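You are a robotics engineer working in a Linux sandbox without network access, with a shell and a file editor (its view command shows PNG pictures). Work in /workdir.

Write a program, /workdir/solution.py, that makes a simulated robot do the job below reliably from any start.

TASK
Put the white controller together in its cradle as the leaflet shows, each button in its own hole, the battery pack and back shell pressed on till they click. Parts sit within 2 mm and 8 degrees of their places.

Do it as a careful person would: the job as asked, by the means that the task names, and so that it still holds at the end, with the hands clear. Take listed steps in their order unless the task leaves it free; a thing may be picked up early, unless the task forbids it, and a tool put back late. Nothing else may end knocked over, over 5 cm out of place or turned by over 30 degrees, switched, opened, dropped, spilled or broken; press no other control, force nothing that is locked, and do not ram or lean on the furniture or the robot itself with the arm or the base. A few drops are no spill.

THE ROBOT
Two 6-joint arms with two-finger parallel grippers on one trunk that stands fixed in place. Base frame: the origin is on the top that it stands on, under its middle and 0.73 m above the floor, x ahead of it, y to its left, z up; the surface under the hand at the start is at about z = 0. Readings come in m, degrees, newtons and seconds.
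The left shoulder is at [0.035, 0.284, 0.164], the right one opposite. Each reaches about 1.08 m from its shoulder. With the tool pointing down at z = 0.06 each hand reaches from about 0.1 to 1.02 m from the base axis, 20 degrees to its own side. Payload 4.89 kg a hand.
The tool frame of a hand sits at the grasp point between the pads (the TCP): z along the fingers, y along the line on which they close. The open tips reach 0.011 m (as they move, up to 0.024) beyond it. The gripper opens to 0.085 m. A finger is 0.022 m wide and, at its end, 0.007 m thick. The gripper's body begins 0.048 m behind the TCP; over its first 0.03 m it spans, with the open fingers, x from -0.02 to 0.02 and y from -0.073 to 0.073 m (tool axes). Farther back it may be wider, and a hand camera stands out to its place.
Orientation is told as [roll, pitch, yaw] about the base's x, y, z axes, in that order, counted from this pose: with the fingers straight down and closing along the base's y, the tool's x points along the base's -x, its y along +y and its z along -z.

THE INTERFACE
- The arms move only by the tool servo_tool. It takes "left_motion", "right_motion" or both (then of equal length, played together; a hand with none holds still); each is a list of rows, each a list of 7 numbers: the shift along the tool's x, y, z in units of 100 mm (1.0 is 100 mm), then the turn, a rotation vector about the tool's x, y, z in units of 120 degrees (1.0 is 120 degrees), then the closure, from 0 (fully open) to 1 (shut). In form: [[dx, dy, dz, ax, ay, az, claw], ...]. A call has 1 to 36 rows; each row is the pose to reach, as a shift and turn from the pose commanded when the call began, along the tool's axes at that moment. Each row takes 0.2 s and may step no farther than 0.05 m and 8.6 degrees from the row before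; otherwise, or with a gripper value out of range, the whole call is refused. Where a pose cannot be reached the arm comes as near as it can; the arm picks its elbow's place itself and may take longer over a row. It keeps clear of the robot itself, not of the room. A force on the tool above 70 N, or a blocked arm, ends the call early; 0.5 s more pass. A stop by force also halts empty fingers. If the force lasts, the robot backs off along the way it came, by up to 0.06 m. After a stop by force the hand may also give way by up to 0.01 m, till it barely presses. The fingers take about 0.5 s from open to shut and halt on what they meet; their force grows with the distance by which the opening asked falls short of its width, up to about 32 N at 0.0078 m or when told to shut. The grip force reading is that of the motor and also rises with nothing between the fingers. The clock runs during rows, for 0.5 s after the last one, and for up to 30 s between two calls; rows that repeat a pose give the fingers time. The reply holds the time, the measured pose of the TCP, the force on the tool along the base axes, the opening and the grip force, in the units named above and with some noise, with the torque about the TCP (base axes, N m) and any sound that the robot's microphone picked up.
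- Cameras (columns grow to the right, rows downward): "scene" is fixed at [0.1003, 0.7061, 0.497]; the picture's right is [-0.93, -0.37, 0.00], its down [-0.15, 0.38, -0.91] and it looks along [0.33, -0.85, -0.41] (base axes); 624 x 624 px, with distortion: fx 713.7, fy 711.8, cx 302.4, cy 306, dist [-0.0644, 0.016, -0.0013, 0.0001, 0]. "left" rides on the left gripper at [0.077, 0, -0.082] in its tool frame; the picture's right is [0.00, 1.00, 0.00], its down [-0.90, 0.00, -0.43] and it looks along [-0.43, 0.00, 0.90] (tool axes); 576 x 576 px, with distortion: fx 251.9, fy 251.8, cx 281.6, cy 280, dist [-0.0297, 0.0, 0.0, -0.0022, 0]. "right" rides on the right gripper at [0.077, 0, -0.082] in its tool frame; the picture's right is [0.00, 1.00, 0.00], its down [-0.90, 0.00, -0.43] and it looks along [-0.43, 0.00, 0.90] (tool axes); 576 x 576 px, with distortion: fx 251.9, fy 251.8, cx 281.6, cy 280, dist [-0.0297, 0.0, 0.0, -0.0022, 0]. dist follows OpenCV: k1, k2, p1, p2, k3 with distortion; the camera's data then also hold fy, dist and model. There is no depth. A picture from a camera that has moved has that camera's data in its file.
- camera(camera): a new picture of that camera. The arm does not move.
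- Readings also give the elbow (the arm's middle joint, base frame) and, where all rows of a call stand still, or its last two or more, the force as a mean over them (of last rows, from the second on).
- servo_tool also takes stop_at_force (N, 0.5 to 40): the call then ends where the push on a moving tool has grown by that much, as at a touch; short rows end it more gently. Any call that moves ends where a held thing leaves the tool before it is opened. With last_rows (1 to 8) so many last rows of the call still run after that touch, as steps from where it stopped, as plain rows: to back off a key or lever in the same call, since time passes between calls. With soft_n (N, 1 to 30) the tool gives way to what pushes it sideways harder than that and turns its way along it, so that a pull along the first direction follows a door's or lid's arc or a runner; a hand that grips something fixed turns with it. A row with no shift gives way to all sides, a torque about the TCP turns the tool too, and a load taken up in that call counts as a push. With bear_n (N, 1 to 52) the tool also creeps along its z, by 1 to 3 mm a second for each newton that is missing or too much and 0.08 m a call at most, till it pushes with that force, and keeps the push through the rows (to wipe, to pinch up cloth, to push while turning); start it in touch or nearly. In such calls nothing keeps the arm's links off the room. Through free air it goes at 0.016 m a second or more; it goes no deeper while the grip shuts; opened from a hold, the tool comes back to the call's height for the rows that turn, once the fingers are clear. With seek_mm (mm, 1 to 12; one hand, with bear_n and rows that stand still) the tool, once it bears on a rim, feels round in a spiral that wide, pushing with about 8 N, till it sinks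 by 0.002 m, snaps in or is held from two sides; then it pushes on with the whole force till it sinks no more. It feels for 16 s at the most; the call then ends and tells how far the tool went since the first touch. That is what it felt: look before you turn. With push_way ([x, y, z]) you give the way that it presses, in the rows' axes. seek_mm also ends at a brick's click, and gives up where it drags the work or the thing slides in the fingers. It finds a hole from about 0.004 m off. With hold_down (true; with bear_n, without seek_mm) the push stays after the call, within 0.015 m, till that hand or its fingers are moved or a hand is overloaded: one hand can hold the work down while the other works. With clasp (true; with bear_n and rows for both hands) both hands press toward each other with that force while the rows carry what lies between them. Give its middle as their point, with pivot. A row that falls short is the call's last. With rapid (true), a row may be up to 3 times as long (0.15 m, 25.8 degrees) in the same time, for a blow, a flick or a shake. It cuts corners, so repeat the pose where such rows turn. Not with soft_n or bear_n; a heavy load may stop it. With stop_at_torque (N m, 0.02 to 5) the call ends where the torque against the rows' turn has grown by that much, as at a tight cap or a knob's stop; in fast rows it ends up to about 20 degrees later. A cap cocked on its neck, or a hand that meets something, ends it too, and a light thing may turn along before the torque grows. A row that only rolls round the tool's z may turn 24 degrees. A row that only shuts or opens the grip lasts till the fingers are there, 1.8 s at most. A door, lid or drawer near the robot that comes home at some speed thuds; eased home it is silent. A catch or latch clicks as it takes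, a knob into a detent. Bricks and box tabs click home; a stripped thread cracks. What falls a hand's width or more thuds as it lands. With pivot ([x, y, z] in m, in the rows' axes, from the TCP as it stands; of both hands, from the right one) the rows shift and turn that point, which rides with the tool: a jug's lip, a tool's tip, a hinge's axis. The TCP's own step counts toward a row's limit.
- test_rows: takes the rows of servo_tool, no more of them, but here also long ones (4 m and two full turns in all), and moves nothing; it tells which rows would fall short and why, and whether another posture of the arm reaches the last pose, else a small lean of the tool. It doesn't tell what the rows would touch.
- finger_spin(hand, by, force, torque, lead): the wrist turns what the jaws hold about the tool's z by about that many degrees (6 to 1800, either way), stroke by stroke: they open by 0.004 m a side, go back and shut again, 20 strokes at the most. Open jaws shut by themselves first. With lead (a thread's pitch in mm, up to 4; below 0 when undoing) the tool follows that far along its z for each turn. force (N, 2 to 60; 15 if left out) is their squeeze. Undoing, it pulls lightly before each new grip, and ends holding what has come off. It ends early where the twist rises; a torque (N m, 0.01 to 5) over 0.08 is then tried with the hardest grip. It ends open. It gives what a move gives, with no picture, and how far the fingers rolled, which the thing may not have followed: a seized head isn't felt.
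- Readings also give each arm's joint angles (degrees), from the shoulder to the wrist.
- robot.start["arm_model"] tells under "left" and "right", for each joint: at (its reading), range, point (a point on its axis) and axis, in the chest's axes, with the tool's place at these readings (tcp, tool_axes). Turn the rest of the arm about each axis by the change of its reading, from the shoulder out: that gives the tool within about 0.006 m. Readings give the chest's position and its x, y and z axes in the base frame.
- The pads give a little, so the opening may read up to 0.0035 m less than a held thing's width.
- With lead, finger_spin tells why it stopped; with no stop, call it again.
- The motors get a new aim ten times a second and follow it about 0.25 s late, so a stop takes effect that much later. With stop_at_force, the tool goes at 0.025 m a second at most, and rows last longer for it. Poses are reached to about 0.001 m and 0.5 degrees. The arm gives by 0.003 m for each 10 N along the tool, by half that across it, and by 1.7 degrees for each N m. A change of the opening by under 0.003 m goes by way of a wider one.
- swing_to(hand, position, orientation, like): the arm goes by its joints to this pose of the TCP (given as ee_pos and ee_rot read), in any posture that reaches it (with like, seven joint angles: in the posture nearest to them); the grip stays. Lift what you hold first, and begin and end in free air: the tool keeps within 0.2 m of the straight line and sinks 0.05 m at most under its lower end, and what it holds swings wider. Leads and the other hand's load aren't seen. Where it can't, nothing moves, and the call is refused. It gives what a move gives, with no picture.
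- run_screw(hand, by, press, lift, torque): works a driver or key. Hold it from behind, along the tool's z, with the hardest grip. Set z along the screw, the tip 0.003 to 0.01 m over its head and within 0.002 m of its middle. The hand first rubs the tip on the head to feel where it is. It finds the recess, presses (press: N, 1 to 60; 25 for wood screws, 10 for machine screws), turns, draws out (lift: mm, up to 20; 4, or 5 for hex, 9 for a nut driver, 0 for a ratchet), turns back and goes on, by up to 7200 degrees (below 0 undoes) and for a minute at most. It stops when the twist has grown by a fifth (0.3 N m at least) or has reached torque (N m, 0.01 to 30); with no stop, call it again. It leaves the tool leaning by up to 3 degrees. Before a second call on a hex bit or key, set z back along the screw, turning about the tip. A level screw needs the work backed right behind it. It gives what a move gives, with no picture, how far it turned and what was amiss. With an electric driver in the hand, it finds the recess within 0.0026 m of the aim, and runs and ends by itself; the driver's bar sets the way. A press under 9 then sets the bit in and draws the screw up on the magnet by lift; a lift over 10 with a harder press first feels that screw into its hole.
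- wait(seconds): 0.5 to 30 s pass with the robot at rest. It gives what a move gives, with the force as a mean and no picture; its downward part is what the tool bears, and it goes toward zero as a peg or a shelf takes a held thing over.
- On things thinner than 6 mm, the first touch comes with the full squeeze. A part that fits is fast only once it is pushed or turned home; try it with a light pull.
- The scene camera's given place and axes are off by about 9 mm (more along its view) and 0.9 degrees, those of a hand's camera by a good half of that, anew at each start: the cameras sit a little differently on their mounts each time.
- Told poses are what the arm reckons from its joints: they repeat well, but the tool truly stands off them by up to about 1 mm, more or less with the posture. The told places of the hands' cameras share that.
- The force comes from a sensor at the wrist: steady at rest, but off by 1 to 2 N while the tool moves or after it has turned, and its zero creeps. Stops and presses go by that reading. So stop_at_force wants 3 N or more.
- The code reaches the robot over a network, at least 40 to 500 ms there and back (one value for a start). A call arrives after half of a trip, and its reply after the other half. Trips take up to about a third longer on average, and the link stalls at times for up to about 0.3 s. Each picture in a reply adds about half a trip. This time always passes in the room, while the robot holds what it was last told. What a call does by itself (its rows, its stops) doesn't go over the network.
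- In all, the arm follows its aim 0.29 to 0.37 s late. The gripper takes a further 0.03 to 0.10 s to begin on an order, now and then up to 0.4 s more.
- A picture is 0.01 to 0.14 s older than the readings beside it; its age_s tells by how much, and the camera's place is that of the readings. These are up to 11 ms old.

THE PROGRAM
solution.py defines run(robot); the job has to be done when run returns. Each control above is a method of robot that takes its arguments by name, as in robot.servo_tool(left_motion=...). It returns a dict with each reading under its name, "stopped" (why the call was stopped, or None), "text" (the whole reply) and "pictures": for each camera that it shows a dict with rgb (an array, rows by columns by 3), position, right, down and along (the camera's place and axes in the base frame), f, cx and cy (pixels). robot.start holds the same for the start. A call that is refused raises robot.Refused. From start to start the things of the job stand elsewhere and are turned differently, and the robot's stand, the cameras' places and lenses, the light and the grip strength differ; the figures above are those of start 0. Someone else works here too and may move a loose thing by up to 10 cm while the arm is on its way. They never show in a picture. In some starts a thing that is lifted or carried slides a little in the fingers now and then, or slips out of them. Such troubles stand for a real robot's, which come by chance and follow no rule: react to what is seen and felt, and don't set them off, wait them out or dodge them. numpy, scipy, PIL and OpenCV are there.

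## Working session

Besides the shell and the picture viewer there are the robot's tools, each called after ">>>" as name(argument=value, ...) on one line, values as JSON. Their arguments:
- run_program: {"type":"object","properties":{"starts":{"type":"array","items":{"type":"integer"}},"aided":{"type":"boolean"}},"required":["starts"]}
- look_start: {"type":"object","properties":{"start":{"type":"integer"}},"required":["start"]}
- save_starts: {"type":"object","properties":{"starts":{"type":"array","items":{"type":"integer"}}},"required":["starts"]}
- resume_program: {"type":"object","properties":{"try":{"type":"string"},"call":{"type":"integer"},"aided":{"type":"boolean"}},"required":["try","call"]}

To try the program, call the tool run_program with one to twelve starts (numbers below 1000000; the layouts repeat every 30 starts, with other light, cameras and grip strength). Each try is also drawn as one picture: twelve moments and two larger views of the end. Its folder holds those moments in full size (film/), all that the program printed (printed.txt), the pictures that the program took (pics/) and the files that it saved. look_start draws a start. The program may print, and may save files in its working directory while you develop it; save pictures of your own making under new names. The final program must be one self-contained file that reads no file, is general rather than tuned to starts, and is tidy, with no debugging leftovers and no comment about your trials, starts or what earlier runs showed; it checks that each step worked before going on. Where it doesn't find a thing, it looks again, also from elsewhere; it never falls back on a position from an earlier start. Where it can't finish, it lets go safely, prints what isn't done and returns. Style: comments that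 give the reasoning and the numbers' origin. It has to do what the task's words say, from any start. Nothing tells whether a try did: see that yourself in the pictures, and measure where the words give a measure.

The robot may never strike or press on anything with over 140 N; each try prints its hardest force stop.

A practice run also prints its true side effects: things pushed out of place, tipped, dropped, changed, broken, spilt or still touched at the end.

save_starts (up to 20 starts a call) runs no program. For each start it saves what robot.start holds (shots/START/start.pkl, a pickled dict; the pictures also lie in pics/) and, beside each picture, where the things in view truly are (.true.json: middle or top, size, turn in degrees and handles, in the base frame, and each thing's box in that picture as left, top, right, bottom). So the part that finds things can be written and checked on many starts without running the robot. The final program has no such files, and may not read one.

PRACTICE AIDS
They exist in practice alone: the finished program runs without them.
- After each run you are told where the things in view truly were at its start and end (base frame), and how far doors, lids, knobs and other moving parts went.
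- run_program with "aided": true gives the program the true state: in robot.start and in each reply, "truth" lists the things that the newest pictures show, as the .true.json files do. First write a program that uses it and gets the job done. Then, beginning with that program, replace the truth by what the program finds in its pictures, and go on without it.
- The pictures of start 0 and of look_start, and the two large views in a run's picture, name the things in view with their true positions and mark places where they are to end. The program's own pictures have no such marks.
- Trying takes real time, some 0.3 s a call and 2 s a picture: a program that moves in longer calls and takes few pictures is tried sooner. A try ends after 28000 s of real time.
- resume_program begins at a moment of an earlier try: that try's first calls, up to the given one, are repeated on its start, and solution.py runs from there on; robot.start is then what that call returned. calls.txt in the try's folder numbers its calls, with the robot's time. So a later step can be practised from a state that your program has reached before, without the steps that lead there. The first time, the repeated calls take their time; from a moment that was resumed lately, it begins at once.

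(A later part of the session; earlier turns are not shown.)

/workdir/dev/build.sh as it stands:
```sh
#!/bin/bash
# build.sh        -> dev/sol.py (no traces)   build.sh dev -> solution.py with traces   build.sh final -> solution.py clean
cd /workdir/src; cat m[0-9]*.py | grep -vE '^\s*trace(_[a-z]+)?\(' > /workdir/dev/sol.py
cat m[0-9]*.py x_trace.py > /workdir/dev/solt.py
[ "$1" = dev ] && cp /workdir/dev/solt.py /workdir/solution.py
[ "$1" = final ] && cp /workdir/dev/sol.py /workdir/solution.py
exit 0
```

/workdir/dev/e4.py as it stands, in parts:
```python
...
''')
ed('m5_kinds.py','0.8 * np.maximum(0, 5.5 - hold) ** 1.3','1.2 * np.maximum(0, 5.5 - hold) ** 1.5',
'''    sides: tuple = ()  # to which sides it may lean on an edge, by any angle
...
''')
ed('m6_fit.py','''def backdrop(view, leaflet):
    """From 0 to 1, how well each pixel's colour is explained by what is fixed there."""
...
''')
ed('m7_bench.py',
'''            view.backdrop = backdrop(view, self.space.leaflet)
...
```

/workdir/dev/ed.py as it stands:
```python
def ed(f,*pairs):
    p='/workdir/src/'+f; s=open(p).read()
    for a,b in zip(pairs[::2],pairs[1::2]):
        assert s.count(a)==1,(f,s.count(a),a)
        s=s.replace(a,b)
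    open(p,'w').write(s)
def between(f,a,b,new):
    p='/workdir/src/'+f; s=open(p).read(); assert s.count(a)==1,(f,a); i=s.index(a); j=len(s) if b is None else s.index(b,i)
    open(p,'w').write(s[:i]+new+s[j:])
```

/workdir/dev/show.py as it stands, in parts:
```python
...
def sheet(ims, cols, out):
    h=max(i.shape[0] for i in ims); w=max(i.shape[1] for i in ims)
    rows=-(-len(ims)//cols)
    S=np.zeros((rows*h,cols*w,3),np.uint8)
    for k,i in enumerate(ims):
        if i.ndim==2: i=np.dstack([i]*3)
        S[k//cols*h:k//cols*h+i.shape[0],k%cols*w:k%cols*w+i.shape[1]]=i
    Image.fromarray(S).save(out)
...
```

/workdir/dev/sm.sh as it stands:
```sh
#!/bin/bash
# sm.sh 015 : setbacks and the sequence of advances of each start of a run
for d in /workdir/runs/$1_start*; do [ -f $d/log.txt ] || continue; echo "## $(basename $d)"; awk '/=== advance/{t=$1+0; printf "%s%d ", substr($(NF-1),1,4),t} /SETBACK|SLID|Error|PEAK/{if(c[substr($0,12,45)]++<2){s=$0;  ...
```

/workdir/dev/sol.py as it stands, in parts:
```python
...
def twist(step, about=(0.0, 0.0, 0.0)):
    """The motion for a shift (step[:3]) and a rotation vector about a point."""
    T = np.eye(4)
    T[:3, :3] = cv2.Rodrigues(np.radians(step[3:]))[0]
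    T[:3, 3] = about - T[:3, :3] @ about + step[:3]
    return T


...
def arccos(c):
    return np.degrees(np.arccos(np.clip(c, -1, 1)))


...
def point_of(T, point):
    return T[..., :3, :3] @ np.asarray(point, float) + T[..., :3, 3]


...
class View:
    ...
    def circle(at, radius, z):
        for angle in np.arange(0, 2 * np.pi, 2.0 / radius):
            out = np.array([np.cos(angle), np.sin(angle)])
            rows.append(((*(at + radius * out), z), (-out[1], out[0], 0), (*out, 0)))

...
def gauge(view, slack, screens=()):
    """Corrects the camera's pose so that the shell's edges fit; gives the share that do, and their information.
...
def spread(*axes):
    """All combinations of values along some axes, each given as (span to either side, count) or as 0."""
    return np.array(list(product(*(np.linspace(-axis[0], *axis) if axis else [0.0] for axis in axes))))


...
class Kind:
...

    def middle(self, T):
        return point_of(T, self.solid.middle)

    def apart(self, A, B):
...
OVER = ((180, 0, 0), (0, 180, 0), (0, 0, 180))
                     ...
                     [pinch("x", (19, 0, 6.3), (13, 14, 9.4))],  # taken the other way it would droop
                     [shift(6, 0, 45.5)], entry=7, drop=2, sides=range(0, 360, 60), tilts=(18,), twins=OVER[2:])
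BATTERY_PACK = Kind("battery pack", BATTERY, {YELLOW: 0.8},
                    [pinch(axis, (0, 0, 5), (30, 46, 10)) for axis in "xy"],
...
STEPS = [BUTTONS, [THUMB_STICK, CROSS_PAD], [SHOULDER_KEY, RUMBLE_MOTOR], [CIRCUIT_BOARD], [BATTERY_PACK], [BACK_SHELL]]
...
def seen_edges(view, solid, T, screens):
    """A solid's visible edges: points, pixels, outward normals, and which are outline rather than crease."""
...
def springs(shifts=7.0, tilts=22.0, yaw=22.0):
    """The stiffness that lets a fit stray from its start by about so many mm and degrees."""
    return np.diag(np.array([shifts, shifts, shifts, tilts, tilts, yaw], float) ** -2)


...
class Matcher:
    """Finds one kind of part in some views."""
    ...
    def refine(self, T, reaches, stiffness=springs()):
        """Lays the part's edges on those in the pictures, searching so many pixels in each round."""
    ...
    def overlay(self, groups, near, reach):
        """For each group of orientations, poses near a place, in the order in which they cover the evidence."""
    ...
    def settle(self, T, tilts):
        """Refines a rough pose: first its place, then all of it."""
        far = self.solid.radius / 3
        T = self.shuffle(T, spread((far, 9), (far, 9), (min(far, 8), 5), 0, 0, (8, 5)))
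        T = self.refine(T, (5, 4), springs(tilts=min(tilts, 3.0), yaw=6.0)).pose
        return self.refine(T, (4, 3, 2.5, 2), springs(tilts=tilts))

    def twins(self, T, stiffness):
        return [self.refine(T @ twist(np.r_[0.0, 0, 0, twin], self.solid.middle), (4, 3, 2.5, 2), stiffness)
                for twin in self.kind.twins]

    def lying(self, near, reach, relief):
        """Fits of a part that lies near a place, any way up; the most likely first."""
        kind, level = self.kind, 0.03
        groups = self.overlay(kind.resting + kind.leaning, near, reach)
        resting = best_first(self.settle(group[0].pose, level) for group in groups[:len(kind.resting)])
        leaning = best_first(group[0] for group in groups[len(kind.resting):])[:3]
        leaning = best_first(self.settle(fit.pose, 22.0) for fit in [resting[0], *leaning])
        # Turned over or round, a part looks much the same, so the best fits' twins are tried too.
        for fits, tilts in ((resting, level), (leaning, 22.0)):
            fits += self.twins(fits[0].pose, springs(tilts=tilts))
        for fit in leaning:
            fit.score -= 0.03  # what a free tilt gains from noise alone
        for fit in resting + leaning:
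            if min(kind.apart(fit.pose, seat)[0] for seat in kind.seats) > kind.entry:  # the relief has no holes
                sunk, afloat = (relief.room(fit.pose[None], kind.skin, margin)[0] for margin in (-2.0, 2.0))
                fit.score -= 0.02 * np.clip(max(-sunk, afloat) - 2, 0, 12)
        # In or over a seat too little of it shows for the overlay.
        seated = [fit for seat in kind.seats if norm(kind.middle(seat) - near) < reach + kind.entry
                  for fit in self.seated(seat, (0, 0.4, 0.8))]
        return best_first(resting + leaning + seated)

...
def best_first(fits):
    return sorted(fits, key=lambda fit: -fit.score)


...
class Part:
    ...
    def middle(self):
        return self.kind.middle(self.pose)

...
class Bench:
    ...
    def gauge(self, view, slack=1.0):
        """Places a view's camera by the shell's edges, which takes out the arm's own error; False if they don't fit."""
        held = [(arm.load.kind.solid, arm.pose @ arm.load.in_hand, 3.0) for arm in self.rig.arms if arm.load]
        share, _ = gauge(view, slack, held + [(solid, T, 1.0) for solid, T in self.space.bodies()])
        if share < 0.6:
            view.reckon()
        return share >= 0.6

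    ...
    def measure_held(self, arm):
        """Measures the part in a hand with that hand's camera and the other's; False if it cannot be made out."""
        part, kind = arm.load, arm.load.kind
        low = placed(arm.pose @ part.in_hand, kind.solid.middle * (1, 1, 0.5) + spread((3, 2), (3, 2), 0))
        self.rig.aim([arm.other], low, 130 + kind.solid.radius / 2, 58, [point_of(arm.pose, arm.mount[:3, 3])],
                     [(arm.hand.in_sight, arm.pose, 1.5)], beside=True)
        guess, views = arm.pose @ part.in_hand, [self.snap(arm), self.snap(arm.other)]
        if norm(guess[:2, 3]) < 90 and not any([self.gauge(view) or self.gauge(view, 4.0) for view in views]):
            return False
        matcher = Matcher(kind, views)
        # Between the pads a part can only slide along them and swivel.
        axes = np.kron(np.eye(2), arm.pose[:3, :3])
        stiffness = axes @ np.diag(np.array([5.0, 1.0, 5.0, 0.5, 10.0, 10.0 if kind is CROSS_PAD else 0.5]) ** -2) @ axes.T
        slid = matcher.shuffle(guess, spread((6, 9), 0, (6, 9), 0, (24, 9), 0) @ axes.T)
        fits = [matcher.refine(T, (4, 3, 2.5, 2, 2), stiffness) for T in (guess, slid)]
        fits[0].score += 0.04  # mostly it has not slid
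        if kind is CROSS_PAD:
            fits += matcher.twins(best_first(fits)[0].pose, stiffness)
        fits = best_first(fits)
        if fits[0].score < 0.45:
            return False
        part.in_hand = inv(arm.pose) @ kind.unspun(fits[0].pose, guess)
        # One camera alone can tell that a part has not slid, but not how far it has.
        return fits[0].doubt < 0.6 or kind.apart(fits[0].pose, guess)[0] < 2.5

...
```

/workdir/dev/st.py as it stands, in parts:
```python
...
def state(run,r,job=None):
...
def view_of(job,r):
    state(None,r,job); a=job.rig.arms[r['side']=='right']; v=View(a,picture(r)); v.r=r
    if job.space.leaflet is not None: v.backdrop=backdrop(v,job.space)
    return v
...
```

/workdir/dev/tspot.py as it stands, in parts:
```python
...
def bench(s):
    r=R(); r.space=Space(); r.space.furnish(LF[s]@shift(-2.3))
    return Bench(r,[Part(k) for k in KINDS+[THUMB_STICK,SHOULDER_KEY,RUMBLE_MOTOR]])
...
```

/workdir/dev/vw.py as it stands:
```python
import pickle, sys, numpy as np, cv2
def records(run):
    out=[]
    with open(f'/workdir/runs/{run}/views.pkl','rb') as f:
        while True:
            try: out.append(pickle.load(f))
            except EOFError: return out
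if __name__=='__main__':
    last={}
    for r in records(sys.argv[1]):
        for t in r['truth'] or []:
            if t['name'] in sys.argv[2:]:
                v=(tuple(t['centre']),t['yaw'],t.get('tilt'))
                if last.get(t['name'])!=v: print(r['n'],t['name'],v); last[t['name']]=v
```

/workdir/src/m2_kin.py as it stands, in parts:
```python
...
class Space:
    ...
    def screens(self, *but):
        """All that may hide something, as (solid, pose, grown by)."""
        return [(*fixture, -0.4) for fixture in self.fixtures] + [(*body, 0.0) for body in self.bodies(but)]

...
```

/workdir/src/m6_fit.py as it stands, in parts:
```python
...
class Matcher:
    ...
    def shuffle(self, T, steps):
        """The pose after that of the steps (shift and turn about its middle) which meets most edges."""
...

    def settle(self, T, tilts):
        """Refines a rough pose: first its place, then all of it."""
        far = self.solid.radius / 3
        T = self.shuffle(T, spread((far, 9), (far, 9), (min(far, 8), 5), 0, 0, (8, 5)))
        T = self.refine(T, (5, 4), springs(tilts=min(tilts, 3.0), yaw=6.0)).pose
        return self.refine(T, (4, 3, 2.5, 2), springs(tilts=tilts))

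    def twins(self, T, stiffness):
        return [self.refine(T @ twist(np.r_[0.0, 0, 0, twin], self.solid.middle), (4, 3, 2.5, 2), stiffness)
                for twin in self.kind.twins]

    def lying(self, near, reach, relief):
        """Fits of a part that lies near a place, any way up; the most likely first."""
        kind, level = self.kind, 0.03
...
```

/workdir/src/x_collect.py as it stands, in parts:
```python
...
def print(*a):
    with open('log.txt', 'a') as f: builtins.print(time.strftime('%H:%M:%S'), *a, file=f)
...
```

```bash
cd /workdir && sed -n 1,175p src/m4_view.py
```

```text
# ---------------------------------------------------------------------- pictures

class View:
    """A hand camera's picture, and where the camera and both hands stood."""

    def __init__(self, arm, picture):
        self.arm = arm
        self.told = arm.told
        self.hands = [(each, each.told, each.hand) for each in (arm, arm.other)]
        self.rgb = np.asarray(picture["rgb"], np.float32)
        self.size = np.array(self.rgb.shape[1::-1])
        self.focal = np.array([picture["f"], picture.get("fy", picture["f"])])
        self.centre = np.array([picture["cx"], picture["cy"]])
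        self.dist = np.array(picture.get("dist", np.zeros(5)), float)
        self.likenesses = {}
        self.backdrop = None
        self.reckon()

    def reckon(self):
        """Puts the camera where the arm's readings and the calibration say that it was."""
        self.pose = inv(self.arm.frame) @ self.told @ self.arm.mount

    def renewed(self):
        """The view, worked out anew after a calibration."""
        self.reckon()
        self.likenesses.clear()
        for name in ("tones", "behind_hands"):
            vars(self).pop(name, None)
        return self

    @property
    def eye(self):
        return self.pose[:3, 3]

    def project(self, points):
        c = (points - self.eye) @ self.pose[:3, :3]
        xy = c[..., :2] / np.maximum(c[..., 2:], 1.0)
        xy = xy / np.maximum(1, norm(xy, axis=-1, keepdims=True) / 20)
        x, y = np.clip(xy[..., 0], -1.5, 1.5), np.clip(xy[..., 1], -1.5, 1.5)  # the lens model ends with the picture
        k1, k2, p1, p2, k3 = self.dist
        r2 = x * x + y * y
        skew = np.stack([2 * p1 * x * y + p2 * (r2 + 2 * x * x), p1 * (r2 + 2 * y * y) + 2 * p2 * x * y], -1)
        return (xy * (1 + r2 * (k1 + r2 * (k2 + r2 * k3)))[..., None] + skew) * self.focal + self.centre

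    def rays(self, pixels):
        K = np.array([[self.focal[0], 0, self.centre[0]], [0, self.focal[1], self.centre[1]], [0, 0, 1]])
        xy = cv2.undistortPoints(np.asarray(pixels, float).reshape(-1, 1, 2), K, self.dist)[:, 0]
        return unit(np.c_[xy, np.ones(len(xy))] @ self.pose[:3, :3].T)

    def hand_screens(self, grow=1.5):
        return [(hand.in_sight, inv(arm.frame) @ told, grow) for arm, told, hand in self.hands]

    def shows(self, points, screens=()):
        """Which points are in the picture and behind neither a hand nor a screen (solid, pose, grown by)."""
        pixels = self.project(points)
        seen = ((pixels > 4) & (pixels < self.size - 5)).all(1)
        for solid, T, grow in [*self.hand_screens(), *screens]:
            back = inv(T)
            eye, local = point_of(back, self.eye), placed(back, points)
            miss = norm(np.cross(unit(local - eye), solid.middle - eye), axis=1)
            near = seen & (miss < solid.radius + 2 * max(grow, 0))
            if near.any():
                seen[near] = ~solid.hides(eye, local[near], grow)
        return seen

    def cover(self, solid, T):
        """The pixels that a solid takes up."""
        mask = np.zeros(self.rgb.shape[:2], np.uint8)
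        for piece in solid.pieces:
            corners = placed(T, piece)
            if self.depth(corners).max() > 5:
                outline = cv2.convexHull(np.rint(self.project(corners) * 16).astype(np.int32))
                cv2.fillConvexPoly(mask, outline, 1, shift=4)
        return mask

    def depth(self, points):
        return (points - self.eye) @ self.pose[:3, 2]

    @cached_property
    def behind_hands(self):
        return grown(sum(self.cover(solid, T) for solid, T, _ in self.hand_screens()), 4)

    @cached_property
    def tones(self):
        """Hue, saturation and level, from logarithms, so that shade changes the level alone."""
        light = np.log(cv2.GaussianBlur(self.rgb, (0, 0), 0.8) / self.arm.white + 0.03).astype(np.float32)
        red, blue = light[..., 0] - light[..., 1], light[..., 2] - light[..., 1]
        return np.degrees(np.arctan2(blue, red)), np.hypot(red, blue), light.max(2)

    def likeness(self, colour):
        """From 0 to 1, how well each pixel lies within a colour's ranges."""
        if colour not in self.likenesses:
            hue, saturation, level = self.tones
            hues, saturations, levels = colour
            hue = (hue - np.mean(hues) + 180) % 360 - 180 + np.mean(hues)
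            inside = [np.minimum(value - low, high - value) / soft for value, (low, high), soft
                      in ((hue, hues, 10), (saturation, saturations, 0.12), (level, levels, 0.4))]
            self.likenesses[colour] = (255 * np.clip(np.min(inside, 0) + 0.5, 0, 1)).astype(np.uint8)
        return self.likenesses[colour] / np.float32(255)

    def slopes(self, points, normals):
        """Pixels along each normal for a mm that its point moves, in x, y and z."""
        moved = self.project(points[:, None] + 0.01 * np.eye(3)) - self.project(points)[:, None]
        return (moved * normals[:, None]).sum(-1) / 0.01

    def normals(self, points, along, towards):
        """Pixels of edge points, and the edges' normals in the picture, on the side given."""
        pixels = self.project(points)
        normals = unit((self.project(points + 0.05 * along) - pixels)[:, ::-1] * (1, -1))
        side = ((self.project(points + 0.05 * towards) - pixels) * normals).sum(1, keepdims=True)
        return pixels, np.where(side < 0, -normals, normals)


def grown(mask, pixels):
    return cv2.dilate(mask.astype(np.uint8), np.ones((2 * pixels + 1,) * 2, np.uint8)) > 0


def sample(image, pixels):
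    pixels = np.asarray(pixels, np.float32)
    return cv2.remap(image, pixels[..., 0], pixels[..., 1], cv2.INTER_LINEAR, borderMode=cv2.BORDER_REPLICATE)


def steps_across(image, pixels, normals, reach):
    """The picture's change over 1.5 pixels at each half pixel along the normals, and those offsets."""
    offsets = np.arange(-reach - 1.25, reach + 1.3, 0.5)
    profile = sample(image, pixels[:, None] + normals[:, None] * offsets[:, None])
    return profile[:, 3:] - profile[:, :-3], offsets[3:] - 0.75


def best_step(strength, offsets, reach, suits=1.0):
    """Where each row's strongest peak lies, near and suitable ones preferred, and how strong it is."""
    a, b, c = strength[:, :-2], strength[:, 1:-1], strength[:, 2:]
    peaks = np.where((b > a) & (b >= c), (strength * suits)[:, 1:-1], 0)
    k = (peaks * np.exp(-(offsets[1:-1] / reach) ** 2)).argmax(1)
    a, b, c, peak = (v[np.arange(len(k)), k] for v in (a, b, c, peaks))
    return offsets[k + 1] + np.clip(0.25 * (a - c) / np.minimum(a - 2 * b + c, -1e-6), -0.5, 0.5), peak


def pixel_moves(slopes, levers):
    """Pixels along each edge point's normal for a mm of shift and a degree of turn."""
    return np.c_[slopes, np.radians(np.cross(levers, slopes))]


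def solve_edges(moves, offsets, weights, scale, stiffness, pull):
    """The shift and turn that lay edge points on the edges found, with stray ones discounted.

    A spring of the given stiffness draws the answer towards `pull`. Also gives the
    information matrix of the edges alone.
    """
    step = np.zeros(6)
    for loose in (2.5, 1.5, 1.0):
        w = weights / (1 + ((offsets - moves @ step) / (scale * loose)) ** 2) ** 2
        information = moves.T @ (moves * w[:, None])
        step = np.linalg.solve(information + stiffness, moves.T @ (w * offsets) + stiffness @ pull)
    return step, information


# ---------------------------------------------------- the front shell as a gauge

def shell_edges():
    """Points on the shell's crisp edges, the edges' directions, and the side on which each is white."""
    rows = []

    def straight(a, b, z, white):
        n = max(2, round(norm(b - a) / 2.5))
        for share in (np.arange(n) + 0.8) / (n + 0.6):
            rows.append(((*(a + share * (b - a)), z), (*unit(b - a), 0), (*white, 0)))

    def circle(at, radius, z):
        for angle in np.arange(0, 2 * np.pi, 2.0 / radius):
            out = np.array([np.cos(angle), np.sin(angle)])
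            rows.append(((*(at + radius * out), z), (-out[1], out[0], 0), (*out, 0)))
```

```bash
cd /workdir/dev && cat > t26.py <<'E'
from st import *
from show import sheet
run='015_start12'
R=records(run); job=state(run,R[134]); base=R[134]['parts']
def vs(ns):
    out=[]
    for n in ns:
        R[n]['parts']=base; out.append(view_of(job,R[n])); job.bench.gauge(out[-1])
    return out
p=job.bench.parts[13]; kind=p.kind
def d(T): return '%s tilt %.0f yaw %.0f'%(kind.middle(T),arccos(T[2,2]),np.degrees(np.arctan2(-T[1,1],-T[0,1])))
ims=[]
for ns,near in (((134,135),(20,-100,70)),((136,137),(45,-130,70)),((138,139),(45,-100,70))):
    views=vs(ns); m=Matcher(kind,views,job.space.screens(p)); t=time.time()
    groups=m.overlay(kind.resting+kind.leaning,np.array(near,float),40); print('overlay',time.time()-t)
    fits=[]
    for g in groups:
        T=g[0].pose; t=time.time()
        f=m.refine(T,(30,30,20,14,10,7,5,4,3,2),springs(20,22,22)); fits.append(f)
        print('  %.0f'%g[0].score,d(T),'->','%.2f'%f.score,d(f.pose),'%.1fs'%(time.time()-t))
    f=best_first(fits)[0]
    for v in views:
        im=v.rgb.astype(np.uint8).copy()
        for px in seen_edges(v,kind.solid,f.pose,m.screens)[1]: cv2.circle(im,px.round().astype(int).tolist(),1,(255,0,0),-1)
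        ims.append(im[::-1,::-1])
sheet([cv2.resize(i,(450,450)) for i in ims],3,'/tmp/s.png')
E
python t26.py
```

```text
overlay 0.17030572891235352
  299 [ 49. -86.  54.] tilt 0 yaw 135 -> 0.19 [ 44.08 -81.    55.94] tilt 8 yaw 130 0.1s
  309 [  34. -110.   45.] tilt 18 yaw -60 -> 1.08 [ 19.7  -97.47  47.54] tilt 16 yaw -59 0.1s
  322 [ 49. -89.  57.] tilt 18 yaw 134 -> 0.24 [ 42.94 -84.95  61.52] tilt 32 yaw 141 0.1s
  305 [ 49. -86.  54.] tilt 18 yaw 136 -> 0.16 [ 45.85 -76.36  62.23] tilt 12 yaw 135 0.1s
  305 [ 22. -95.  60.] tilt 18 yaw -45 -> 0.39 [ 20.24 -96.14  60.39] tilt 1 yaw -57 0.1s
  320 [ 16. -92.  60.] tilt 18 yaw -46 -> 0.42 [ 20.35 -96.43  59.92] tilt 1 yaw -57 0.1s
  312 [ 22. -95.  60.] tilt 18 yaw -59 -> 0.38 [ 20.41 -96.25  54.63] tilt 6 yaw -58 0.1s
overlay 0.15289092063903809
  583 [  5. -92.  30.] tilt 0 yaw -90 -> 0.22 [  6.82 -95.85  34.63] tilt 4 yaw -83 0.1s
  607 [ 62. -92.  30.] tilt 18 yaw 45 -> 0.15 [ 59.58 -94.37  32.38] tilt 20 yaw 41 0.1s
  602 [  5. -92.  30.] tilt 18 yaw -121 -> 0.18 [  3.17 -90.71  31.34] tilt 24 yaw -128 0.1s
  581 [  5. -92.  30.] tilt 18 yaw -179 -> 0.13 [  6.09 -91.18  35.42] tilt 15 yaw -171 0.1s
  606 [ 26. -92.  30.] tilt 18 yaw -120 -> 0.13 [ 25.18 -91.23  27.63] tilt 16 yaw -120 0.1s
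  574 [ 56. -92.  30.] tilt 18 yaw -46 -> 0.18 [ 59.29 -91.41  28.76] tilt 19 yaw -46 0.1s
  597 [ 71. -92.  39.] tilt 18 yaw 46 -> 0.19 [ 70.58 -92.5   37.54] tilt 14 yaw 43 0.1s
overlay 0.165771484375
  221 [  41. -110.   45.] tilt 0 yaw 135 -> 0.24 [  38.64 -108.39   35.41] tilt 5 yaw 129 0.1s
  211 [ 32. -98.  57.] tilt 18 yaw 135 -> 0.43 [ 20.21 -99.08  36.7 ] tilt 25 yaw 123 0.1s
  241 [ 35. -68.  69.] tilt 18 yaw 149 -> 0.16 [ 36.52 -65.27  65.74] tilt 10 yaw 149 0.1s
  227 [ 26. -74.  93.] tilt 18 yaw 136 -> 0.17 [ 26.77 -74.24  97.35] tilt 23 yaw 144 0.1s
  203 [ 44. -89.  51.] tilt 18 yaw 135 -> 0.40 [ 31.17 -94.54  46.25] tilt 19 yaw 128 0.1s
  237 [ 11. -89.  81.] tilt 18 yaw -46 -> 0.20 [ 17.92 -98.17  76.9 ] tilt 13 yaw -52 0.1s
  251 [ 14. -86.  81.] tilt 18 yaw -44 -> 0.22 [ 12.68 -86.55  76.04] tilt 21 yaw -48 0.1s
```

```bash
cd /workdir/dev && cat > e5.py <<'E'
from ed import *
ed('m6_fit.py',
'''        return self.refine(T, (4, 3, 2.5, 2), springs(tilts=tilts))

    def twins(self, T, stiffness):
        return [self.refine(T @ twist(np.r_[0.0, 0, 0, twin], self.solid.middle), (4, 3, 2.5, 2), stiffness)
                for twin in self.kind.twins]
''','''        return self.finish(T, tilts)

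    def finish(self, T, tilts):
        """The last rounds of a fit. A small error of tilt takes a large part's ends far off, so they are sought widely."""
        if self.kind.large and tilts > 1:
            T = self.refine(T, (30, 30, 20, 14, 10, 7, 5), springs(20.0, tilts)).pose
        return self.refine(T, (4, 3, 2.5, 2), springs(tilts=tilts))
''',
'''for group in groups[len(kind.resting):])[:3]''','''for group in groups[len(kind.resting):])[:6 if kind.large else 3]''',
'''            fits += self.twins(fits[0].pose, springs(tilts=tilts))''','''            fits += [self.finish(T, tilts) for T in kind.twins_of(fits[0].pose)]''')
ed('m7_bench.py','''            fits += matcher.twins(best_first(fits)[0].pose, stiffness)''','''            fits += [matcher.refine(T, (4, 3, 2.5, 2), stiffness) for T in kind.twins_of(best_first(fits)[0].pose)]''')
ed('m5_kinds.py','''    def middle(self, T):
        return point_of(T, self.solid.middle)
''','''    @property
    def large(self):
        return self.solid.radius > 40

    def middle(self, T):
        return point_of(T, self.solid.middle)

    def twins_of(self, T):
        return [T @ twist(np.r_[0.0, 0, 0, twin], self.solid.middle) for twin in self.twins]
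''',
'''sides=range(0, 360, 60), tilts=(18,),
''','''sides=range(0, 360, 60), tilts=(18,), twins=OVER[2:],
''')
E
python e5.py && ./build.sh && python -c "
from sol import *
print([(k.name,round(k.solid.radius)) for s in STEPS for k in s])" && python t25.py; cat t24.py | head -40; cat data.py | head -60
```

```text
[('teal button', 11), ('pink button', 11), ('purple button', 11), ('orange button', 11), ('thumb stick', 16), ('cross pad', 15), ('shoulder key', 19), ('rumble motor', 15), ('circuit board', 71), ('battery pack', 28), ('back shell', 93)]
015_start12 [134, 134, 135] [(array([ 20.23, -97.05,  47.66]), 16, -59.0)] 1.6s
   0.37 [ 15.62 -90.79  50.06] tilt 14 yaw -59 agree 1.00
   0.17 [ 20.6  -92.04  45.67] tilt 13 yaw 120 agree 0.92
015_start12 [134, 136, 137] [(array([ 20.23, -97.05,  47.66]), 16, -59.0)] 1.2s
   0.13 [-11.78 -58.56  30.74] tilt 16 yaw 178 agree 0.94
   0.07 [-14.74 -64.94  30.71] tilt 18 yaw 3 agree 0.99
015_start12 [134, 138, 139] [(array([  21.24, -104.05,   46.66]), 16, -57.0)] 1.2s
   0.89 [  19.68 -104.26   47.1 ] tilt 16 yaw -57 agree 1.00
   0.21 [ 19.07 -96.03  87.27] tilt 16 yaw -50 agree 0.87
015_start13 [124, 124, 125] [(array([ 8.84,  1.22, 53.95]), 9, -90.0)] 1.8s
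   0.78 [ 8.43  0.39 55.26] tilt 9 yaw -90 agree 1.00
   0.76 [ 8.44  0.39 55.24] tilt 9 yaw -90 agree 1.00
from st import *
for run,n,k,P in (('015_start16',81,None,(-129,-263)),('015_start4',67,6,(-129,150))):
    R=records(run); job=state(run,R[n]); rig=job.rig; sp=job.space
    p=min((q for q in job.bench.parts if q.pose is not None),key=lambda q:norm(q.middle[:2]-P)); pose=p.pose
    state(run,R[n-1],job); p.found(pose)
    s=job.planner.plan(p,True); a=s.arm; goal=rig.above(a,s.tool,s.opening)
    print(a.side,a.pose[:3,3],a.joints(a.pose),'goal',a.joints(goal),sp.slack(a,goal[None]),'other',a.other.pose[:3,3])
    for rest in a.other.rests():
        print(' gap',a.gap_to_other(np.array([a.pose,goal,s.tool]),rest),len(list(islice(sp.ways(a,goal,rig.bulk(a,s.opening),rest),3))),len(list(islice(sp.ways(a.other,rest,rig.bulk(a.other),a.pose),1))))
    way=[a.pose]+a.sweep(a.pose,goal); pr=paced(way,24,12)
    print('    ',sp.slack(a,pr).round(),a.gap_to_other(pr,rest).round())
    print(rig.travel(a,goal,s.opening,[s.tool]))
import pickle,sys,glob,cv2,numpy as np
sys.path.insert(0,'/workdir/dev')
from show import sheet
np.set_printoptions(suppress=True,linewidth=200,precision=2)
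def load(s):
    f=sorted(glob.glob(f'/workdir/runs/*_start{s}/data.pkl'))[-1] if '_' not in str(s) else f'/workdir/runs/{s}/data.pkl'
    d=pickle.load(open(f,'rb'))
    for l in d['log']: l['pic']['rgb']=cv2.imdecode(l['pic']['rgb'],1)
    return d
if __name__=='__main__':
    d=load(sys.argv[1]); L=[l for l in d['log'] if any(l['tag'].startswith(t) for t in sys.argv[2:])]
    sheet([l['pic']['rgb'][:440] for l in L][:12],3,'/workdir/v/a.png')
```

```bash
cd /workdir/dev && cat > e6.py <<'E'
from ed import *
ed('m6_fit.py',
'''            fits += [self.finish(T, tilts) for T in kind.twins_of(fits[0].pose)]''','''            fits += [self.finish(T, tilts) for T in [fits[0].pose, *kind.twins_of(fits[0].pose)]]''',
'''        far = self.solid.radius / 3
        T = self.shuffle(T, spread((far, 9), (far, 9), (min(far, 8), 5), 0, 0, (8, 5)))
        T = self.refine(T, (5, 4), springs(tilts=min(tilts, 3.0), yaw=6.0)).pose
        return self.finish(T, tilts)

    def finish(self, T, tilts):
        """The last rounds of a fit. A small error of tilt takes a large part's ends far off, so they are sought widely."""
        if self.kind.large and tilts > 1:
            T = self.refine(T, (30, 30, 20, 14, 10, 7, 5), springs(20.0, tilts)).pose
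        return self.refine(T, (4, 3, 2.5, 2), springs(tilts=tilts))
''','''        if self.kind.large and tilts > 1:  # a small error of tilt takes its ends far off
            T = self.refine(T, (30, 30, 20, 14, 10, 7, 5), springs(20.0, tilts)).pose
        elif rough:
            far = self.solid.radius / 3
            T = self.shuffle(T, spread((far, 9), (far, 9), (min(far, 8), 5), 0, 0, (8, 5)))
            T = self.refine(T, (5, 4), springs(tilts=min(tilts, 3.0), yaw=6.0)).pose
        return self.refine(T, (4, 3, 2.5, 2), springs(tilts=tilts))
''',
'''    def settle(self, T, tilts):
        """Refines a rough pose: first its place, then all of it."""''','''    def settle(self, T, tilts, rough=True):
        """Refines a pose, free to tilt by so much; of a rough one, first the place."""''',
'''[self.finish(T, tilts) for''','''[self.settle(T, tilts, rough=False) for''')
E
python e6.py && ./build.sh && python t25.py; cat tfit.py | head -60; ls /workdir/runs | tail -40
```

```text
015_start12 [134, 134, 135] [(array([ 20.23, -97.05,  47.66]), 16, -59.0)] 1.6s
   1.00 [ 19.7  -97.47  47.54] tilt 16 yaw -59 agree 1.00
   1.00 [ 19.7  -97.47  47.55] tilt 16 yaw -59 agree 1.00
015_start12 [134, 136, 137] [(array([ 20.23, -97.05,  47.66]), 16, -59.0)] 1.1s
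   0.09 [  14.44 -123.53   31.54] tilt 0 yaw -81 agree 1.00
   0.01 [  14.32 -123.34   31.35] tilt 0 yaw -81 agree 1.00
015_start12 [134, 138, 139] [(array([  21.24, -104.05,   46.66]), 16, -57.0)] 1.3s
   0.89 [  19.68 -104.26   47.1 ] tilt 16 yaw -57 agree 1.00
   0.24 [ 17.83 -96.27  30.34] tilt 31 yaw 123 agree 1.00
015_start13 [124, 124, 125] [(array([ 8.84,  1.22, 53.95]), 9, -90.0)] 1.7s
   0.78 [ 8.43  0.39 55.26] tilt 9 yaw -90 agree 1.00
   0.76 [ 8.43  0.39 55.25] tilt 9 yaw -90 agree 1.00
from crops import *
KD={k.name:k for k in KINDS}
def overlay(v,kind,T,size=192,mm=None,screens=(),img=None):
    p=point_of(T,kind.solid.middle); im,M=crop(v,p,mm or kind.solid.radius*1.25,size,img); im=(255*(im/255.)**.75).astype(np.uint8)
    P,px,n,o=seen_edges(v,kind.solid,T,screens)
    for q,oo in zip(px@M[:,:2].T+M[:,2],o):
        if 0<=q[0]<size-1 and 0<=q[1]<size-1: im[int(round(q[1])),int(round(q[0]))]=(255,255,0) if oo else (255,0,0)
    return im
def tiltyaw(T): return arccos(T[2,2]), np.degrees(np.arctan2(-T[1,1],-T[0,1]))
FIX=[(S,np.eye(4),0.) for S in (SHELL_WALLS,SHELL_FLOOR,HOLDERS)]+[(BOARD,np.eye(4),-1.)]
if __name__=='__main__':
  ims=[]
  for s in STARTS:
    d,A=setup(s)
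    for tag in dict.fromkeys(l['tag'] for l in d['log']):
        if '#' not in tag or not any(a in tag for a in sys.argv[1:]): continue
        L=[l for l in d['log'] if l['tag']==tag]; ts=[truth_of(d,l) for l in L]
        if any(t is None for t in ts): continue
        t=ts[0]; kind=KD[t['name']]; V=[view(A,l) for l in L]; c=point_of(inv(V[0].arm.frame),np.array(t['centre'])*1000)
        t0=time.time(); maps=[evidence(v,kind) for v in V]
        F=find_pose(kind,V,maps,c+(4,-3,2),14,FIX); T,sc,info=F[0]
        e=point_of(T,kind.solid.middle)-c; ti,ya=tiltyaw(T); per=360/len(kind.turns); dy=(ya-t['yaw']+per/2)%per-per/2
        alt=[f[1] for f in F if angle_between(f[0]@kind.turns,T).min()>15]
        bad=norm(e)>1.6 or (abs(ti-t.get('tilt',0))>4 and kind is not RUMBLE_MOTOR) or (abs(dy)>3 and len(kind.turns)<4)
        print('%2d %-16s sc %.2f alt %.2f'%(s,tag,sc,max(alt+[0])),e.round(1),'tilt %.1f/%d dyaw %.1f'%(ti,t.get('tilt',0),0 if kind.round else dy),'%.1fs'%(time.time()-t0),'BAD'*int(bad))
        if bad:
          for v in V: im=overlay(v,kind,T,256,screens=FIX); cv2.putText(im,'%d'%s,(2,12),0,.45,(255,255,0)); ims.append(im)
  sheet(ims[:30],6,'/workdir/v/a.png')
006_start18
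006_start2
007_start12
007_start18
007_start2
008_start2
009_start0
009_start1
009_start10
009_start11
009_start13
009_start16
009_start3
009_start4
010_start14
010_start9
011_start14
011_start15
011_start19
011_start9
012_start14
013_start0
014_start0
014_start1
014_start14
014_start15
014_start19
014_start7
014_start8
014_start9
015_start10
015_start11
015_start12
015_start13
015_start16
015_start18
015_start2
015_start3
015_start4
015_start5
```

```bash
cd /workdir && dev/build.sh dev && python -c "import solution"
```

```text
(no output)
```

>>> run_program(starts=[2,3,10,11,12,13,18], aided=true)

```text
start 2: the program ran to its end; ended at 1262 s after 545 calls; force stops 0; side effects: none; picture: runs/016_start2/film.png
truly, at the start (base frame, m): orange button middle [0.201, 0.281, 0.009], turned 91.0 degrees; teal button middle [0.346, 0.316, 0.009], turned -41.0 degrees; purple button middle [0.325, 0.246, 0.023], turned -26.0 degrees; pink button middle [0.46, 0.225, 0.023], turned 88.0 degrees; thumb stick middle [0.176, 0.053, 0.014], turned 147.0 degrees; thumb stick middle [0.257, 0.4, 0.011], turned -170.0 degrees; cross pad middle [0.507, 0.148, 0.014], turned 79.0 degrees; rumble motor middle [0.353, 0.106, 0.023], turned 99.0 degrees; rumble motor middle [0.222, 0.219, 0.023], turned -166.0 degrees; shoulder key middle [0.231, -0.246, 0.02], turned 106.0 degrees; shoulder key middle [0.251, -0.018, 0.02], turned -32.0 degrees; circuit board middle [0.447, -0.015, 0.029], turned -90.0 degrees; battery pack middle [0.209, -0.132, 0.016], turned 105.0 degrees; back shell middle [0.455, -0.23, 0.026], turned -85.0 degrees; controller leaflet middle [0.633, -0.066, 0.133], turned -90.0 degrees; front shell middle [0.316, -0.015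, 0.041], turned -90.0 degrees
truly, at the end (base frame, m): shoulder key middle [0.375, 0.032, 0.039], turned -90.0 degrees; shoulder key middle [0.375, -0.064, 0.039], turned -90.0 degrees; back shell middle [0.317, -0.016, 0.058], turned -90.0 degrees; green work board middle [0.355, -0.015, 0.019], turned -90.0 degrees; front shell middle [0.317, -0.016, 0.041], turned -90.0 degrees; controller leaflet middle [0.633, -0.066, 0.133], turned -90.0 degrees
The controller is put together.

start 3: the program ran to its end; ended at 769 s after 438 calls; force stops 0; side effects: none; picture: runs/016_start3/film.png
truly, at the start (base frame, m): orange button middle [0.233, 0.176, 0.023], turned -117.0 degrees; teal button middle [0.375, 0.255, 0.023], turned 97.0 degrees; purple button middle [0.182, 0.186, 0.009], turned -28.0 degrees; pink button middle [0.24, 0.329, 0.009], turned 27.0 degrees; thumb stick middle [0.229, -0.097, 0.028], turned 21.0 degrees; thumb stick middle [0.315, 0.344, 0.014], turned -167.0 degrees; cross pad middle [0.488, 0.143, 0.023], turned 123.0 degrees; rumble motor middle [0.194, 0.14, 0.009], turned 113.0 degrees; rumble motor middle [0.483, 0.242, 0.023], turned 90.0 degrees; shoulder key middle [0.18, -0.27, 0.006], turned 127.0 degrees; shoulder key middle [0.277, -0.366, 0.006], turned -113.0 degrees; circuit board middle [0.447, -0.015, 0.029], turned -90.0 degrees; battery pack middle [0.206, -0.174, 0.015], turned 46.0 degrees; back shell middle [0.411, -0.18, 0.026], turned -13.0 degrees; controller leaflet middle [0.628, -0.033, 0.133], turned -90.0 degrees; front shell middle [0.316, -0.015, 0.041], turned -90.0 degrees
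truly, at the end (base frame, m): back shell middle [0.317, -0.015, 0.058], turned -90.0 degrees; front shell middle [0.317, -0.015, 0.041], turned -90.0 degrees; green work board middle [0.355, -0.015, 0.019], turned -90.0 degrees; controller leaflet middle [0.628, -0.033, 0.133], turned -90.0 degrees
The controller is put together.

start 10: the program ran to its end; ended at 943 s after 473 calls; force stops 0; side effects: none; picture: runs/016_start10/film.png
truly, at the start (base frame, m): orange button middle [0.198, -0.116, 0.006], turned -82.0 degrees; pink button middle [0.232, -0.059, 0.023], turned -111.0 degrees; thumb stick middle [0.363, 0.117, 0.028], turned 51.0 degrees; thumb stick middle [0.39, 0.271, 0.014], turned 80.0 degrees; cross pad middle [0.428, 0.217, 0.023], turned -128.0 degrees; rumble motor middle [0.523, 0.154, 0.009], turned 8.0 degrees; rumble motor middle [0.184, -0.056, 0.009], turned -4.0 degrees; shoulder key middle [0.193, 0.017, 0.006], turned 119.0 degrees; shoulder key middle [0.291, -0.407, 0.006], turned -163.0 degrees; circuit board middle [0.447, -0.065, 0.029], turned -90.0 degrees; battery pack middle [0.218, -0.274, 0.019], turned -34.0 degrees; back shell middle [0.415, -0.294, 0.026], turned -70.0 degrees; controller leaflet middle [0.625, -0.067, 0.133], turned -90.0 degrees; green work board middle [0.355, -0.065, 0.019], turned -90.0 degrees; front shell middle [0.317, -0.065, 0.041], turned -90.0 degrees
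truly, at the end (base frame, m): back shell middle [0.316, -0.064, 0.058], turned -89.0 degrees; front shell middle [0.316, -0.065, 0.041], turned -89.0 degrees; green work board middle [0.355, -0.065, 0.019], turned -90.0 degrees; controller leaflet middle [0.625, -0.067, 0.133], turned -90.0 degrees
The controller is put together.

start 11: the program ran to its end; ended at 1802 s after 1537 calls; force stops 0; side effects: none; picture: runs/016_start11/film.png
truly, at the start (base frame, m): orange button middle [0.201, 0.304, 0.009], turned 119.0 degrees; teal button middle [0.236, -0.017, 0.023], turned 35.0 degrees; purple button middle [0.363, 0.186, 0.023], turned 81.0 degrees; pink button middle [0.207, 0.165, 0.009], turned 138.0 degrees; thumb stick middle [0.492, 0.132, 0.028], turned 109.0 degrees; thumb stick middle [0.328, 0.333, 0.014], turned 70.0 degrees; cross pad middle [0.245, 0.114, 0.023], turned 134.0 degrees; rumble motor middle [0.241, 0.292, 0.023], turned -17.0 degrees; rumble motor middle [0.191, -0.015, 0.009], turned 167.0 degrees; shoulder key middle [0.223, -0.281, 0.02], turned 106.0 degrees; shoulder key middle [0.205, -0.103, 0.004], turned -77.0 degrees; circuit board middle [0.447, -0.015, 0.029], turned -90.0 degrees; battery pack middle [0.412, -0.139, 0.019], turned -52.0 degrees; back shell middle [0.402, -0.274, 0.026], turned -110.0 degrees; controller leaflet middle [0.63, -0.015, 0.133], turned -90.0 degrees; front shell middle [0.316, -0.015, 0.041], turned -90.0 degrees
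truly, at the end (base frame, m): orange button middle [0.355, 0.03, 0.036], turned -27.0 degrees; teal button middle [0.342, 0.043, 0.036], turned -50.0 degrees; purple button middle [0.342, 0.017, 0.036], turned 100.0 degrees; pink button middle [0.329, 0.03, 0.036], turned -151.0 degrees; thumb stick middle [0.318, 0.005, 0.031], turned 45.0 degrees; thumb stick middle [0.318, -0.035, 0.031], turned -77.0 degrees; cross pad middle [0.341, -0.062, 0.036], turned 90.0 degrees; rumble motor middle [0.284, 0.04, 0.041], turned -91.0 degrees; rumble motor middle [0.282, -0.072, 0.043], turned 81.0 degrees; shoulder key middle [0.374, -0.064, 0.039], turned -91.0 degrees; shoulder key middle [0.336, -0.258, 0.018], turned -87.0 degrees; circuit board middle [0.447, -0.015, 0.029], turned -90.0 degrees; battery pack middle [0.412, -0.139, 0.019], turned -52.0 degrees; back shell middle [0.402, -0.274, 0.026], turned -110.0 degrees; front shell middle [0.317, -0.016, 0.041], turned -91.0 degrees; green work board middle [0.355, -0.015, 0.019], turned -90.0 degrees
Stopped: it takes too long.
Not in place: shoulder key, rumble motor, circuit board, battery pack, back shell

start 12: the program ran to its end; ended at 883 s after 499 calls; force stops 0; side effects: none; picture: runs/016_start12/film.png
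truly, at the start (base frame, m): orange button middle [0.221, 0.23, 0.023], turned 144.0 degrees; teal button middle [0.103, 0.185, 0.009], turned 143.0 degrees; purple button middle [0.413, -0.018, 0.006], turned -83.0 degrees; pink button middle [0.19, -0.133, 0.023], turned 134.0 degrees; thumb stick middle [0.266, 0.294, 0.028], turned 165.0 degrees; thumb stick middle [0.33, 0.09, 0.028], turned -23.0 degrees; cross pad middle [0.165, 0.257, 0.023], turned 69.0 degrees; rumble motor middle [0.423, 0.13, 0.009], turned -179.0 degrees; rumble motor middle [0.305, -0.13, 0.023], turned -45.0 degrees; shoulder key middle [0.393, -0.204, 0.02], turned 143.0 degrees; shoulder key middle [0.132, 0.02, 0.02], turned -13.0 degrees; circuit board middle [0.347, -0.015, 0.029], turned -90.0 degrees; battery pack middle [0.199, -0.312, 0.019], turned -95.0 degrees; back shell middle [0.316, -0.309, 0.026], turned -7.0 degrees; controller leaflet middle [0.53, -0.015, 0.133], turned -90.0 degrees; green work board middle [0.255, -0.015, 0.019], turned -90.0 degrees
truly, at the end (base frame, m): shoulder key middle [0.275, -0.062, 0.039], turned -90.0 degrees; shoulder key middle [0.275, 0.033, 0.039], turned -90.0 degrees; back shell middle [0.217, -0.014, 0.058], turned -90.0 degrees; controller leaflet middle [0.53, -0.015, 0.133], turned -90.0 degrees; front shell middle [0.217, -0.014, 0.041], turned -90.0 degrees; green work board middle [0.255, -0.015, 0.019], turned -90.0 degrees
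The controller is put together.

start 13: the program ran to its end; ended at 971 s after 502 calls; force stops 0; side effects: none; picture: runs/016_start13/film.png
truly, at the start (base frame, m): orange button middle [0.474, 0.17, 0.023], turned -159.0 degrees; teal button middle [0.322, 0.323, 0.009], turned 35.0 degrees; purple button middle [0.506, 0.163, 0.009], turned -19.0 degrees; pink button middle [0.196, 0.237, 0.009], turned 51.0 degrees; thumb stick middle [0.206, -0.071, 0.014], turned 139.0 degrees; thumb stick middle [0.193, 0.147, 0.014], turned -53.0 degrees; cross pad middle [0.377, 0.325, 0.009], turned -154.0 degrees; rumble motor middle [0.454, 0.267, 0.023], turned 133.0 degrees; rumble motor middle [0.257, 0.325, 0.009], turned 143.0 degrees; shoulder key middle [0.266, -0.028, 0.02], turned 75.0 degrees; shoulder key middle [0.174, 0.026, 0.004], turned -116.0 degrees; circuit board middle [0.447, -0.015, 0.029], turned -90.0 degrees; battery pack middle [0.231, -0.168, 0.019], turned -93.0 degrees; back shell middle [0.375, -0.2, 0.026], turned 89.0 degrees; controller leaflet middle [0.63, -0.015, 0.133], turned -90.0 degrees; front shell middle [0.316, -0.015, 0.041], turned -90.0 degrees
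truly, at the end (base frame, m): shoulder key middle [0.375, 0.033, 0.039], turned -90.0 degrees; shoulder key middle [0.374, -0.063, 0.039], turned -90.0 degrees; back shell middle [0.317, -0.016, 0.058], turned -90.0 degrees; front shell middle [0.317, -0.016, 0.041], turned -90.0 degrees; green work board middle [0.355, -0.015, 0.019], turned -90.0 degrees; controller leaflet middle [0.63, -0.015, 0.133], turned -90.0 degrees
The controller is put together.

start 18: the program ran to its end; ended at 1097 s after 626 calls; force stops 0; side effects: none; picture: runs/016_start18/film.png
truly, at the start (base frame, m): orange button middle [0.24, 0.137, 0.023], turned 66.0 degrees; teal button middle [0.333, 0.166, 0.023], turned 128.0 degrees; purple button middle [0.128, 0.138, 0.009], turned -169.0 degrees; pink button middle [0.375, 0.14, 0.023], turned 26.0 degrees; thumb stick middle [0.358, 0.298, 0.028], turned -81.0 degrees; thumb stick middle [0.148, 0.123, 0.011], turned 1.0 degrees; cross pad middle [0.265, 0.366, 0.014], turned 143.0 degrees; rumble motor middle [0.442, -0.116, 0.023], turned -58.0 degrees; rumble motor middle [0.183, -0.023, 0.023], turned 6.0 degrees; shoulder key middle [0.155, -0.102, 0.004], turned 90.0 degrees; shoulder key middle [0.421, -0.226, 0.02], turned -148.0 degrees; circuit board middle [0.397, 0.035, 0.029], turned -90.0 degrees; battery pack middle [0.169, -0.166, 0.019], turned -17.0 degrees; back shell middle [0.319, -0.129, 0.026], turned -7.0 degrees; controller leaflet middle [0.564, 0.138, 0.133], turned -91.0 degrees; green work board middle [0.305, 0.035, 0.019], turned -90.0 degrees
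truly, at the end (base frame, m): orange button middle [0.303, 0.082, 0.036], turned 6.0 degrees; teal button middle [0.29, 0.096, 0.036], turned 99.0 degrees; purple button middle [0.29, 0.069, 0.036], turned -26.0 degrees; pink button middle [0.277, 0.082, 0.036], turned -102.0 degrees; thumb stick middle [0.268, 0.016, 0.031], turned 134.0 degrees; thumb stick middle [0.268, 0.056, 0.031], turned -131.0 degrees; cross pad middle [0.265, 0.366, 0.014], turned 143.0 degrees; rumble motor middle [0.442, -0.116, 0.023], turned -58.0 degrees; rumble motor middle [0.183, -0.023, 0.023], turned 7.0 degrees; shoulder key middle [0.155, -0.102, 0.004], turned 90.0 degrees; shoulder key middle [0.421, -0.226, 0.02], turned -148.0 degrees; circuit board middle [0.397, 0.035, 0.029], turned -90.0 degrees; battery pack middle [0.169, -0.166, 0.019], turned -17.0 degrees; back shell middle [0.319, -0.129, 0.026], turned -6.0 degrees; controller leaflet middle [0.564, 0.138, 0.133], turned -91.0 degrees; front shell middle [0.266, 0.036, 0.041], turned -89.0 degrees
Stopped: there is no free way to the cross pad.
Not in place: cross pad, shoulder key, shoulder key, rumble motor, rumble motor, circuit board, battery pack, back shell
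```

```bash
cd /workdir && dev/sm.sh 016 2>&1 | cut -c1-900 | head -80; grep -h "PEAK" runs/016*/printed.txt
```

```text
## 016_start10
teal76 pink148 purp189 oran242 oran292 oran347 thum402 thum444 cros489 shou547 shou605 rumb657 rumb697 circ751 
    786 !!! SETBACK the circuit board stopped 6.9 mm above its seat
batt816 back872 back914 [press] 
    943 END PEAK MB 556 cpu 124
## 016_start11
teal58 pink126 purp168 oran200 thum246 thum282 cros322 shou371 shou414 
    443 !!! SETBACK the shoulder key no longer lies as it did
shou452 
    465 !!! SETBACK the shoulder key is not where it was seen
shou476 rumb520 rumb554 
    587 !!! SETBACK the rumble motor has left the fingers
    698 !!! SETBACK the rumble motor is nowhere to be seen
    809 !!! SETBACK the rumble motor is nowhere to be seen
   1802 END PEAK MB 717 cpu 186
## 016_start12
teal68 pink135 purp173 purp209 purp262 oran303 thum352 thum392 cros430 shou491 
    506 !!! SETBACK the shoulder key no longer lies as it did
shou516 
    529 !!! SETBACK the shoulder key is not where it was seen
shou541 rumb581 rumb616 shou655 circ713 batt762 back822 back858 [press] 
    883 END PEAK MB 550 cpu 138
## 016_start13
teal68 
    105 !!! SETBACK the teal button is not where it was seen
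teal111 pink156 purp210 oran251 thum294 thum336 cros378 
    446 !!! SETBACK the cross pad stopped 7.7 mm above its seat
shou476 shou515 shou564 shou619 rumb670 rumb712 circ770 
    788 !!! SETBACK the circuit board has left the fingers
circ802 batt853 back899 back940 [press] 
    971 END PEAK MB 672 cpu 133
## 016_start18
teal71 pink139 purp176 oran227 thum276 thum330 thum370 cros418 
    465 !!! SETBACK there is no free way to the cross pad
cros472 
    518 !!! SETBACK there is no free way to the cross pad
cros525 cros579 cros633 cros684 cros736 cros790 cros844 cros897 cros949 cros1001 
   1052 BOARD SLID [-0.71  2.16  0.    0.    0.    0.98]
cros1056 
   1097 END PEAK MB 564 cpu 196
## 016_start2
teal85 pink166 
    188 !!! SETBACK the fingers shut to 0 mm, not on the pink button's 12
pink200 
    208 !!! SETBACK the pink button is not where it was seen
purp219 oran266 pink316 pink372 thum437 thum484 
    561 !!! SETBACK the thumb stick has left the fingers
thum588 thum641 cros690 cros740 shou815 shou873 rumb934 rumb994 circ1057 batt1114 batt1163 [press] back1187 back1232 [press] 
   1262 END PEAK MB 585 cpu 146
## 016_start3
teal63 pink130 purp170 oran215 thum259 thum301 cros340 shou390 shou444 rumb491 rumb533 
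    551 !!! SETBACK the rumble motor has left the fingers
rumb580 circ629 batt672 back720 
    768 END PEAK MB 612 cpu 114
```

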